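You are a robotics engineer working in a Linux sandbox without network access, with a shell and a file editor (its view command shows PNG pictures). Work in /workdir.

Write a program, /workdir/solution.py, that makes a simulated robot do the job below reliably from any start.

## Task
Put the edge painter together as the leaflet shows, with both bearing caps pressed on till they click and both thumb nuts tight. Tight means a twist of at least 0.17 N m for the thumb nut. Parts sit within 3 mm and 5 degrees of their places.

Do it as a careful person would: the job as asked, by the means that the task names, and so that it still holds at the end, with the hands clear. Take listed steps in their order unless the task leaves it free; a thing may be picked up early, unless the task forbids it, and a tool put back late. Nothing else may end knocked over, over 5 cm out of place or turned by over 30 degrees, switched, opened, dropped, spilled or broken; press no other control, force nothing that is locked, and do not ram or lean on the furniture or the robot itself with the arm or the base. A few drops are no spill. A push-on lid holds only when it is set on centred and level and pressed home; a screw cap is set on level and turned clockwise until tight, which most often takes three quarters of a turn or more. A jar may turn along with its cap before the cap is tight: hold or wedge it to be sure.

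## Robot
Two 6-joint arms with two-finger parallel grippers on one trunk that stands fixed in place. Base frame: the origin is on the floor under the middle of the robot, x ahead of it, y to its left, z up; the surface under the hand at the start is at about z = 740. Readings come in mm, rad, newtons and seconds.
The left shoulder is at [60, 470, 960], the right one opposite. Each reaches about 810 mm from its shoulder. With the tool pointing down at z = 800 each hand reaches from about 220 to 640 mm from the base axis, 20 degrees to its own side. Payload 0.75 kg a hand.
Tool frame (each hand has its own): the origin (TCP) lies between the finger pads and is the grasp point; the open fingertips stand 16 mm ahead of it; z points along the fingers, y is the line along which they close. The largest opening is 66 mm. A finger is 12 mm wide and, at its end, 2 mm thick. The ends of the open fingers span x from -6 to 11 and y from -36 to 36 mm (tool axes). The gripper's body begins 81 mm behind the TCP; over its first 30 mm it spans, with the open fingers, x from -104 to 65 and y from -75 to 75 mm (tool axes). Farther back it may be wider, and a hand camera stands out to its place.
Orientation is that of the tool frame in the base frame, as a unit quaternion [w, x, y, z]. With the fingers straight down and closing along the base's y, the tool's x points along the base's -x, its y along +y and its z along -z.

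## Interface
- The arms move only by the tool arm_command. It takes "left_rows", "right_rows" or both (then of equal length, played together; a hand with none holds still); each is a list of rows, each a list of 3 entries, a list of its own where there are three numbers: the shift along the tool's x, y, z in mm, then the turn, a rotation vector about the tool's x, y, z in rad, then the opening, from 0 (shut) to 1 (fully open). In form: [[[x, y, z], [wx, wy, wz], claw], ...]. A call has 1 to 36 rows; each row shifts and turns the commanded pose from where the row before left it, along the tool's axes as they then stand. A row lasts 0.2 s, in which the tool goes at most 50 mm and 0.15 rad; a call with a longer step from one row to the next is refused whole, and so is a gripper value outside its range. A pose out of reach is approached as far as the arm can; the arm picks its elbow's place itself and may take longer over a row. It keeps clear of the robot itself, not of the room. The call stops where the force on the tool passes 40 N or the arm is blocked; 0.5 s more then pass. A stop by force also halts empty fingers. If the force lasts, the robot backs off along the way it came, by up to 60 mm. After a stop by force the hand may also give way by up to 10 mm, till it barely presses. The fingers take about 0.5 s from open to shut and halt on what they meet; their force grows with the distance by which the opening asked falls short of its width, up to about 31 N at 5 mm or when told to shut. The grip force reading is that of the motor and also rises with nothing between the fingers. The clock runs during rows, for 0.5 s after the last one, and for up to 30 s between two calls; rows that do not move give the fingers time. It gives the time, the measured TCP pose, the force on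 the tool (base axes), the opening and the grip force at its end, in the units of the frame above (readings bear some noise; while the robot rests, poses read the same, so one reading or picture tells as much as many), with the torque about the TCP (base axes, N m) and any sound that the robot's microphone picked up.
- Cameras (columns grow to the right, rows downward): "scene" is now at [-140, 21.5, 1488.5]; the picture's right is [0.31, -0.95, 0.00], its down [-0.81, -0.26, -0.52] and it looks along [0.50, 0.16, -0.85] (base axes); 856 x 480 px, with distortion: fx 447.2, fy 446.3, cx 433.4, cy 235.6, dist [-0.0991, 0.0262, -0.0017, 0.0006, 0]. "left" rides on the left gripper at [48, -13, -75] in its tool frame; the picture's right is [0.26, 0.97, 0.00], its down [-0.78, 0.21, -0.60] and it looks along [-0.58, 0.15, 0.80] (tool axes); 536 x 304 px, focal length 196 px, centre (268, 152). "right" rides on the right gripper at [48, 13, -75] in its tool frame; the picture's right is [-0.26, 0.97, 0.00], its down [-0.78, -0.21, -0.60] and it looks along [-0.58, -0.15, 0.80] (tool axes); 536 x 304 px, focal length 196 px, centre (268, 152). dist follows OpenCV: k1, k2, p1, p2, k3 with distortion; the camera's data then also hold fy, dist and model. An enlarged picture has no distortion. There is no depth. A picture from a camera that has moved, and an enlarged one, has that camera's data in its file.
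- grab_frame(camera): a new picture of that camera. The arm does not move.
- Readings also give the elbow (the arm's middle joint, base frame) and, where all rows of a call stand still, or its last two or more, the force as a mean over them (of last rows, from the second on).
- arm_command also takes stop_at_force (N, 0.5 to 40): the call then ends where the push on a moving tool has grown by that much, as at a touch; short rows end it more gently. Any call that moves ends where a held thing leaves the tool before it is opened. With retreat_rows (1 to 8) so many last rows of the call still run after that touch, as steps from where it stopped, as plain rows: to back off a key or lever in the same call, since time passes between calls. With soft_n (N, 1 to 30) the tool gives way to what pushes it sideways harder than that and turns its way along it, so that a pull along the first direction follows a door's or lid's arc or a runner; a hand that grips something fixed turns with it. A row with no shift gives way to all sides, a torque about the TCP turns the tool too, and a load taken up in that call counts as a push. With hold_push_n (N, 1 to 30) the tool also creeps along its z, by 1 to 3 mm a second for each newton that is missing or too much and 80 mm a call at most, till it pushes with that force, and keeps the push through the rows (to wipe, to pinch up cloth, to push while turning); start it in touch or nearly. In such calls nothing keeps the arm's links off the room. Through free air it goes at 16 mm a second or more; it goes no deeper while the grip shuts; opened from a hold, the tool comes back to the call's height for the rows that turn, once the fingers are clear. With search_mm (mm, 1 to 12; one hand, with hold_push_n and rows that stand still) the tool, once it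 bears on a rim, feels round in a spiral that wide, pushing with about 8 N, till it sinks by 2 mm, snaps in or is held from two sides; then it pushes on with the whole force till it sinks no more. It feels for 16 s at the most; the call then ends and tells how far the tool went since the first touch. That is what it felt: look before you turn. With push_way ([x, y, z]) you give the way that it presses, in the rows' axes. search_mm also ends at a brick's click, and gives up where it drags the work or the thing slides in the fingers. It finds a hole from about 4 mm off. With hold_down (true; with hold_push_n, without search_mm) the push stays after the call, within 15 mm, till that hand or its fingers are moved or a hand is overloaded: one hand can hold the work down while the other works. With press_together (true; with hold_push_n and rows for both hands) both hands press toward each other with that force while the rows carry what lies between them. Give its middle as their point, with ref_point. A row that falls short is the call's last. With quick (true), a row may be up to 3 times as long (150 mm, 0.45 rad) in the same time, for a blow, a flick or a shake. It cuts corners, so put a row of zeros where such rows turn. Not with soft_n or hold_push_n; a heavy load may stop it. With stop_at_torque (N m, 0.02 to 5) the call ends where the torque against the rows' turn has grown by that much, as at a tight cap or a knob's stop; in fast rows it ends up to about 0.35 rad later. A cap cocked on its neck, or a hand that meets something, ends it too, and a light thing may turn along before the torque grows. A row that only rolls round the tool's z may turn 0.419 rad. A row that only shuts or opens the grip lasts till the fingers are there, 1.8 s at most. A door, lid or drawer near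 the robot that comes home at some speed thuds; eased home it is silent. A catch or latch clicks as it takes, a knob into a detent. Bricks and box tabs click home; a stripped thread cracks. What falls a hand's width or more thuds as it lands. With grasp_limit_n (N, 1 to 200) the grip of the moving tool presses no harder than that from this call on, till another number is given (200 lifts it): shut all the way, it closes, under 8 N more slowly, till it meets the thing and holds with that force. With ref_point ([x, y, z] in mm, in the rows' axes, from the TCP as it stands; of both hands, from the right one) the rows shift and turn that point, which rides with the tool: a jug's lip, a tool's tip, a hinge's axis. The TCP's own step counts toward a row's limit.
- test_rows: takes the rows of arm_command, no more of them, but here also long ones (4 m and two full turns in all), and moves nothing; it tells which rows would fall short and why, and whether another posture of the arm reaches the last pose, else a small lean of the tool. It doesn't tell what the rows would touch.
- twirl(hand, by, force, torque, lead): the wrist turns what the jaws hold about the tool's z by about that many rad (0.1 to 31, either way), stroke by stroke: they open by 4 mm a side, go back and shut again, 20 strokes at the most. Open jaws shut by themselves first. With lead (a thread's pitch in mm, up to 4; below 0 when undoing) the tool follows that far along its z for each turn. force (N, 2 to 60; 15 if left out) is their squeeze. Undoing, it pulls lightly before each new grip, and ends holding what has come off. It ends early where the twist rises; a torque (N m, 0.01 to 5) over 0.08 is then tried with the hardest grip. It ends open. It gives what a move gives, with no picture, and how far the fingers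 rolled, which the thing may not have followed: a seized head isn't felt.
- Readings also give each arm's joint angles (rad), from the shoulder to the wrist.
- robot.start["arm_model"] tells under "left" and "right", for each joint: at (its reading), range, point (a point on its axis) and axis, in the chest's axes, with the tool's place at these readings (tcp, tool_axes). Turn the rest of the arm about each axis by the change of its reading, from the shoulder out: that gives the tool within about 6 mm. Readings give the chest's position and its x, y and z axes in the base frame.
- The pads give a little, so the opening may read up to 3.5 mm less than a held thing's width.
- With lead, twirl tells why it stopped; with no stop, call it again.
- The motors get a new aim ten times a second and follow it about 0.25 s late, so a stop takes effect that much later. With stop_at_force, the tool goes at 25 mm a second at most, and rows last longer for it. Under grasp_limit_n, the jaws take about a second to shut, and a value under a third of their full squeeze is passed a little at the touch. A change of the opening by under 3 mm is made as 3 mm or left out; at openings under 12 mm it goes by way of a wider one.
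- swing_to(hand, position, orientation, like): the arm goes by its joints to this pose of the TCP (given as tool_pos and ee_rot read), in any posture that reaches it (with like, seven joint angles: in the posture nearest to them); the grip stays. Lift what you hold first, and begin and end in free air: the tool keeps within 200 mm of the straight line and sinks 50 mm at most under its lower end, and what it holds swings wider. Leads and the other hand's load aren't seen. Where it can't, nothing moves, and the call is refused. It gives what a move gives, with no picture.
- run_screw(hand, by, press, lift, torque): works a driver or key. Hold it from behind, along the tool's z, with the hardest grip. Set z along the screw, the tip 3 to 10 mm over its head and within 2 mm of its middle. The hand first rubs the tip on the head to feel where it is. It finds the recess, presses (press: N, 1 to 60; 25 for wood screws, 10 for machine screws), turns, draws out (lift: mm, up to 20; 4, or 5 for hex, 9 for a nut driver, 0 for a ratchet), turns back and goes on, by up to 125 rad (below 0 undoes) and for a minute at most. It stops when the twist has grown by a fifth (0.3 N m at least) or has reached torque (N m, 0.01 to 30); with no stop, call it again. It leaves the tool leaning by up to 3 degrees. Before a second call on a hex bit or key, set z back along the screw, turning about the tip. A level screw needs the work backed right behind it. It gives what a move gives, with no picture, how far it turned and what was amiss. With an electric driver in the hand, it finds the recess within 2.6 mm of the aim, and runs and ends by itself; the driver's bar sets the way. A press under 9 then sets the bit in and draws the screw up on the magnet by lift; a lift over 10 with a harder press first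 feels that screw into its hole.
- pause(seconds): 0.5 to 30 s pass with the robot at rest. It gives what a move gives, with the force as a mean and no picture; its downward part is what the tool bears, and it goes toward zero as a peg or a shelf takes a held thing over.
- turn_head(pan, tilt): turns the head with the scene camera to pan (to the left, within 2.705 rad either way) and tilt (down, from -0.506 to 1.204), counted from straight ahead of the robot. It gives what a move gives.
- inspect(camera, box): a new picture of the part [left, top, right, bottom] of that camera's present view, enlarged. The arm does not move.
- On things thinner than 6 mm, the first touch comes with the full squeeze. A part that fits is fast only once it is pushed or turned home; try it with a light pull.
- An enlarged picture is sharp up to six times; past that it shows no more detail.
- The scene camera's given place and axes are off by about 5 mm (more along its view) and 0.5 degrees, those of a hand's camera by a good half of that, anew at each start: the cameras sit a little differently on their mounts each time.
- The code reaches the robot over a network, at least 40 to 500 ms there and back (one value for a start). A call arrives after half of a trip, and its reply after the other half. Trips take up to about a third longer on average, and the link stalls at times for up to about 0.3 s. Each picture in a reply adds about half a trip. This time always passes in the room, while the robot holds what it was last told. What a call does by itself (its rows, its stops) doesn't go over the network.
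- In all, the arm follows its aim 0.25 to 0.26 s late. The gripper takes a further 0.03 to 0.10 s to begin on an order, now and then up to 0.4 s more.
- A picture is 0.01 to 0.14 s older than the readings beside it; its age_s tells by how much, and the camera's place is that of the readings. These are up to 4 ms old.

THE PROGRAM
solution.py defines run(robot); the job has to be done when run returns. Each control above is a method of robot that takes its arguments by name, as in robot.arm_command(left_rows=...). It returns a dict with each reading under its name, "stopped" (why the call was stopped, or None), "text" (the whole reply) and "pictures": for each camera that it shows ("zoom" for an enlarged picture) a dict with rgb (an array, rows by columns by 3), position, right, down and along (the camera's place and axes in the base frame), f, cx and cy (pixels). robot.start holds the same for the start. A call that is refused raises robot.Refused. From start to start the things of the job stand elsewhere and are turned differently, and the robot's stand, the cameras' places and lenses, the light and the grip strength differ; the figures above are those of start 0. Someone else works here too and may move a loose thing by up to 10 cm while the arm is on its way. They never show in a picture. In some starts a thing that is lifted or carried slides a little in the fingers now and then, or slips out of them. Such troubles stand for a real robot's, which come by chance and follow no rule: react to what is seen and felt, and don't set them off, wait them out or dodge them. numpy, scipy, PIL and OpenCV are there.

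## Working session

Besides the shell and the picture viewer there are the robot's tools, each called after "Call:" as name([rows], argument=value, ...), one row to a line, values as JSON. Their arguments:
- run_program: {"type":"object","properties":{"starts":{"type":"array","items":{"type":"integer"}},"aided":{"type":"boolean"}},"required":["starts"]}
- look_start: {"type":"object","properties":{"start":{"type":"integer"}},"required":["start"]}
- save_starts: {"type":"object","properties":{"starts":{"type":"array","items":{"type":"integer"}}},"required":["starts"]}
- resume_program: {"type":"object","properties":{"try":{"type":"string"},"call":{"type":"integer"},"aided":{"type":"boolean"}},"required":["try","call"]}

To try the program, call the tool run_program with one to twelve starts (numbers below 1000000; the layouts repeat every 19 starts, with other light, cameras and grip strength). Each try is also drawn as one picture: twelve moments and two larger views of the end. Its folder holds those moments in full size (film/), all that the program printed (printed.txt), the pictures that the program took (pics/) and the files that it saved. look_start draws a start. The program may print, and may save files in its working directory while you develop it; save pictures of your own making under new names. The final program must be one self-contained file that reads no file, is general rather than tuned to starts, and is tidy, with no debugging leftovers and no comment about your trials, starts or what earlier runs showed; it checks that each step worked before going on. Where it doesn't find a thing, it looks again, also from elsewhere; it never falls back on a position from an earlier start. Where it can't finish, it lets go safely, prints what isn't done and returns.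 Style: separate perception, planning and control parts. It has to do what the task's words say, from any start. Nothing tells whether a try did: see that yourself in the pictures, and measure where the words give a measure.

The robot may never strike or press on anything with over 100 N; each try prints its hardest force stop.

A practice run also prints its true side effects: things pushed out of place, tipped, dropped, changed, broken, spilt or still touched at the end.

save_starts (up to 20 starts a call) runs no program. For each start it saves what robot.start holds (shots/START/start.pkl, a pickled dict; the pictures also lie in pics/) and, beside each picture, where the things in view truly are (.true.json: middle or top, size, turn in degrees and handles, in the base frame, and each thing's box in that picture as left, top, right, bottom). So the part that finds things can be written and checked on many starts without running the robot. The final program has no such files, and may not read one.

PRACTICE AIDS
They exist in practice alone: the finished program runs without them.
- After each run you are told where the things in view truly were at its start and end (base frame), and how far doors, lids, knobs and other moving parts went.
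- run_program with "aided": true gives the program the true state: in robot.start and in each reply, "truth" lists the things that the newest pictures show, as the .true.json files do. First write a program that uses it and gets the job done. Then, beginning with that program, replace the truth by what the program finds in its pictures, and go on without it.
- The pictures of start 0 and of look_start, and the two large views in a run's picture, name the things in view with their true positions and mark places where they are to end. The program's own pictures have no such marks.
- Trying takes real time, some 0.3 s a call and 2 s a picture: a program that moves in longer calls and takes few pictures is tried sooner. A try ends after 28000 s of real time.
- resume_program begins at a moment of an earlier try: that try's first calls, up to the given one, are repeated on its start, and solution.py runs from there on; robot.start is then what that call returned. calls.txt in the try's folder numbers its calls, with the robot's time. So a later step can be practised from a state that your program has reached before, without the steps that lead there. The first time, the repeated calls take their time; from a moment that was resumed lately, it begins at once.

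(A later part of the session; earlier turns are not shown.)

View /workdir/v/a.png

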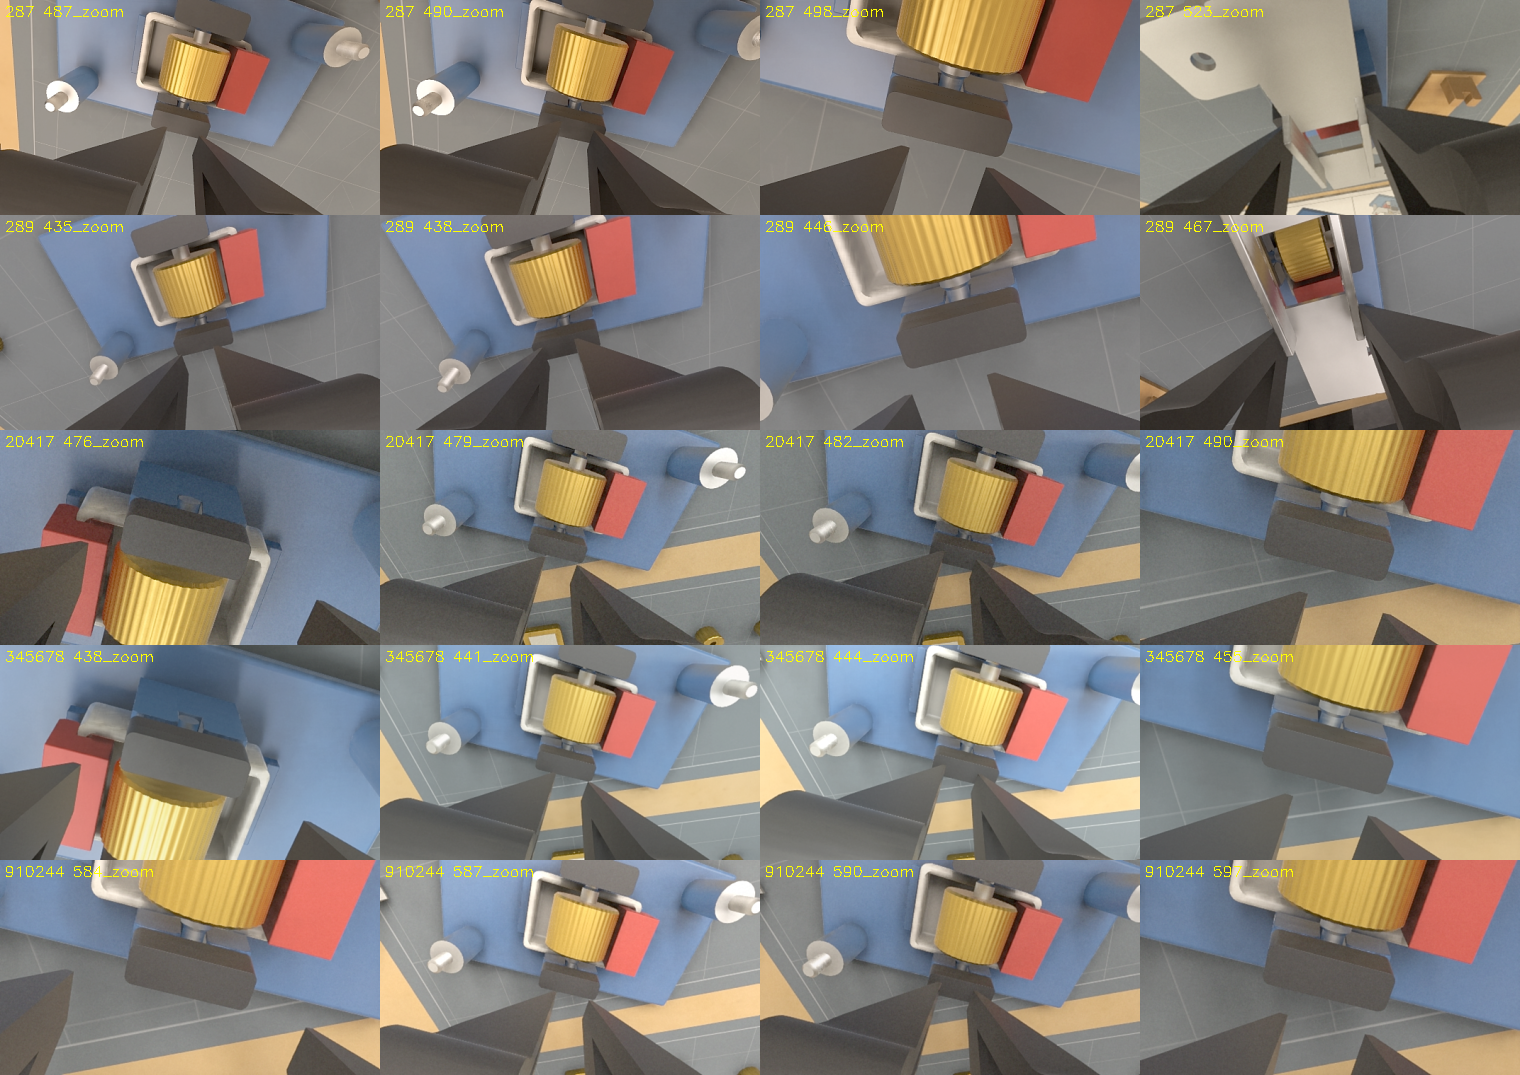

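View /workdir/runs/071_start910244/film.png

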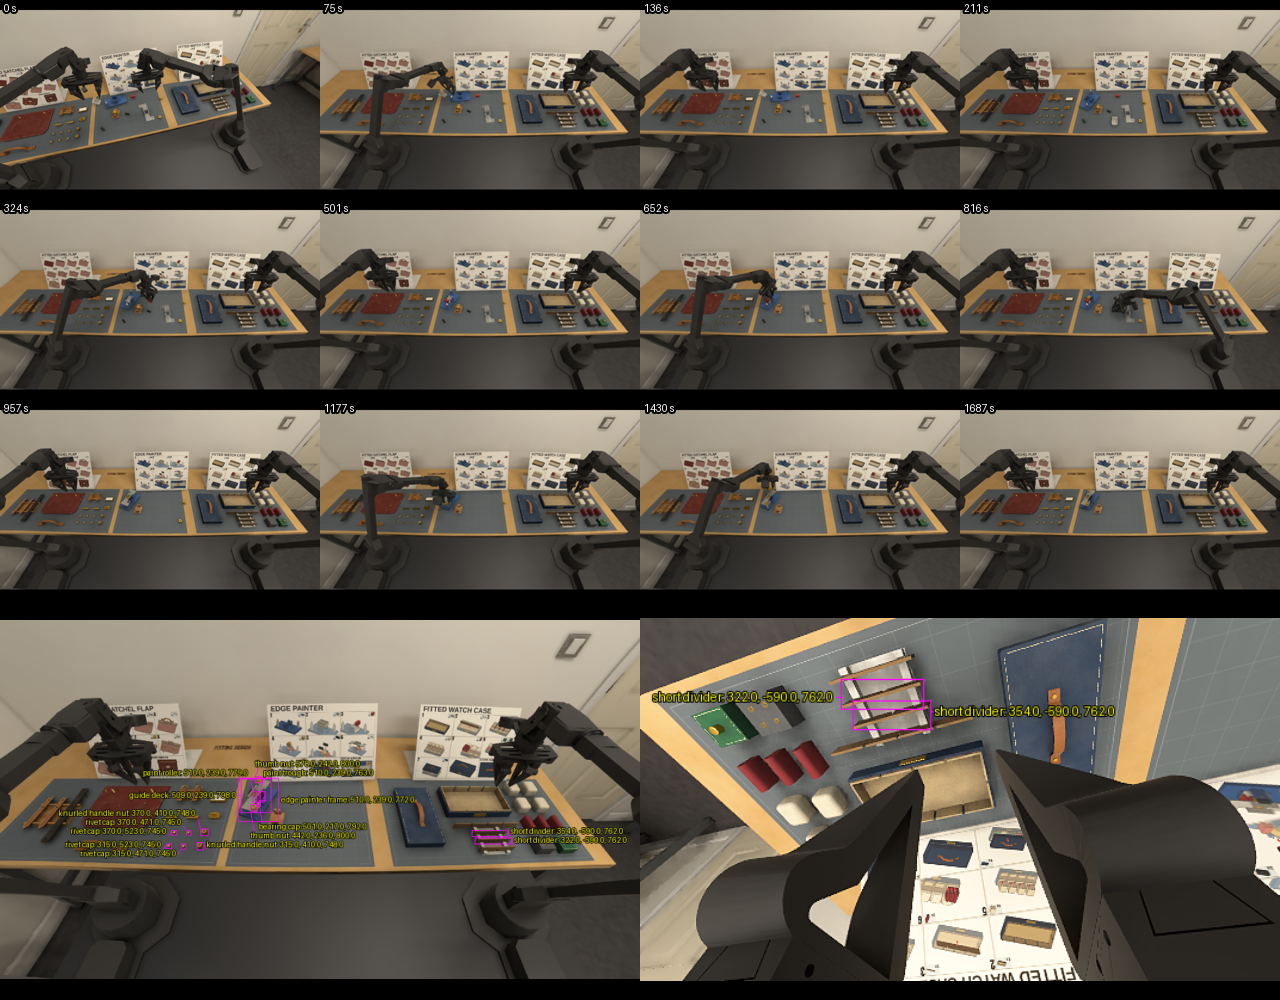

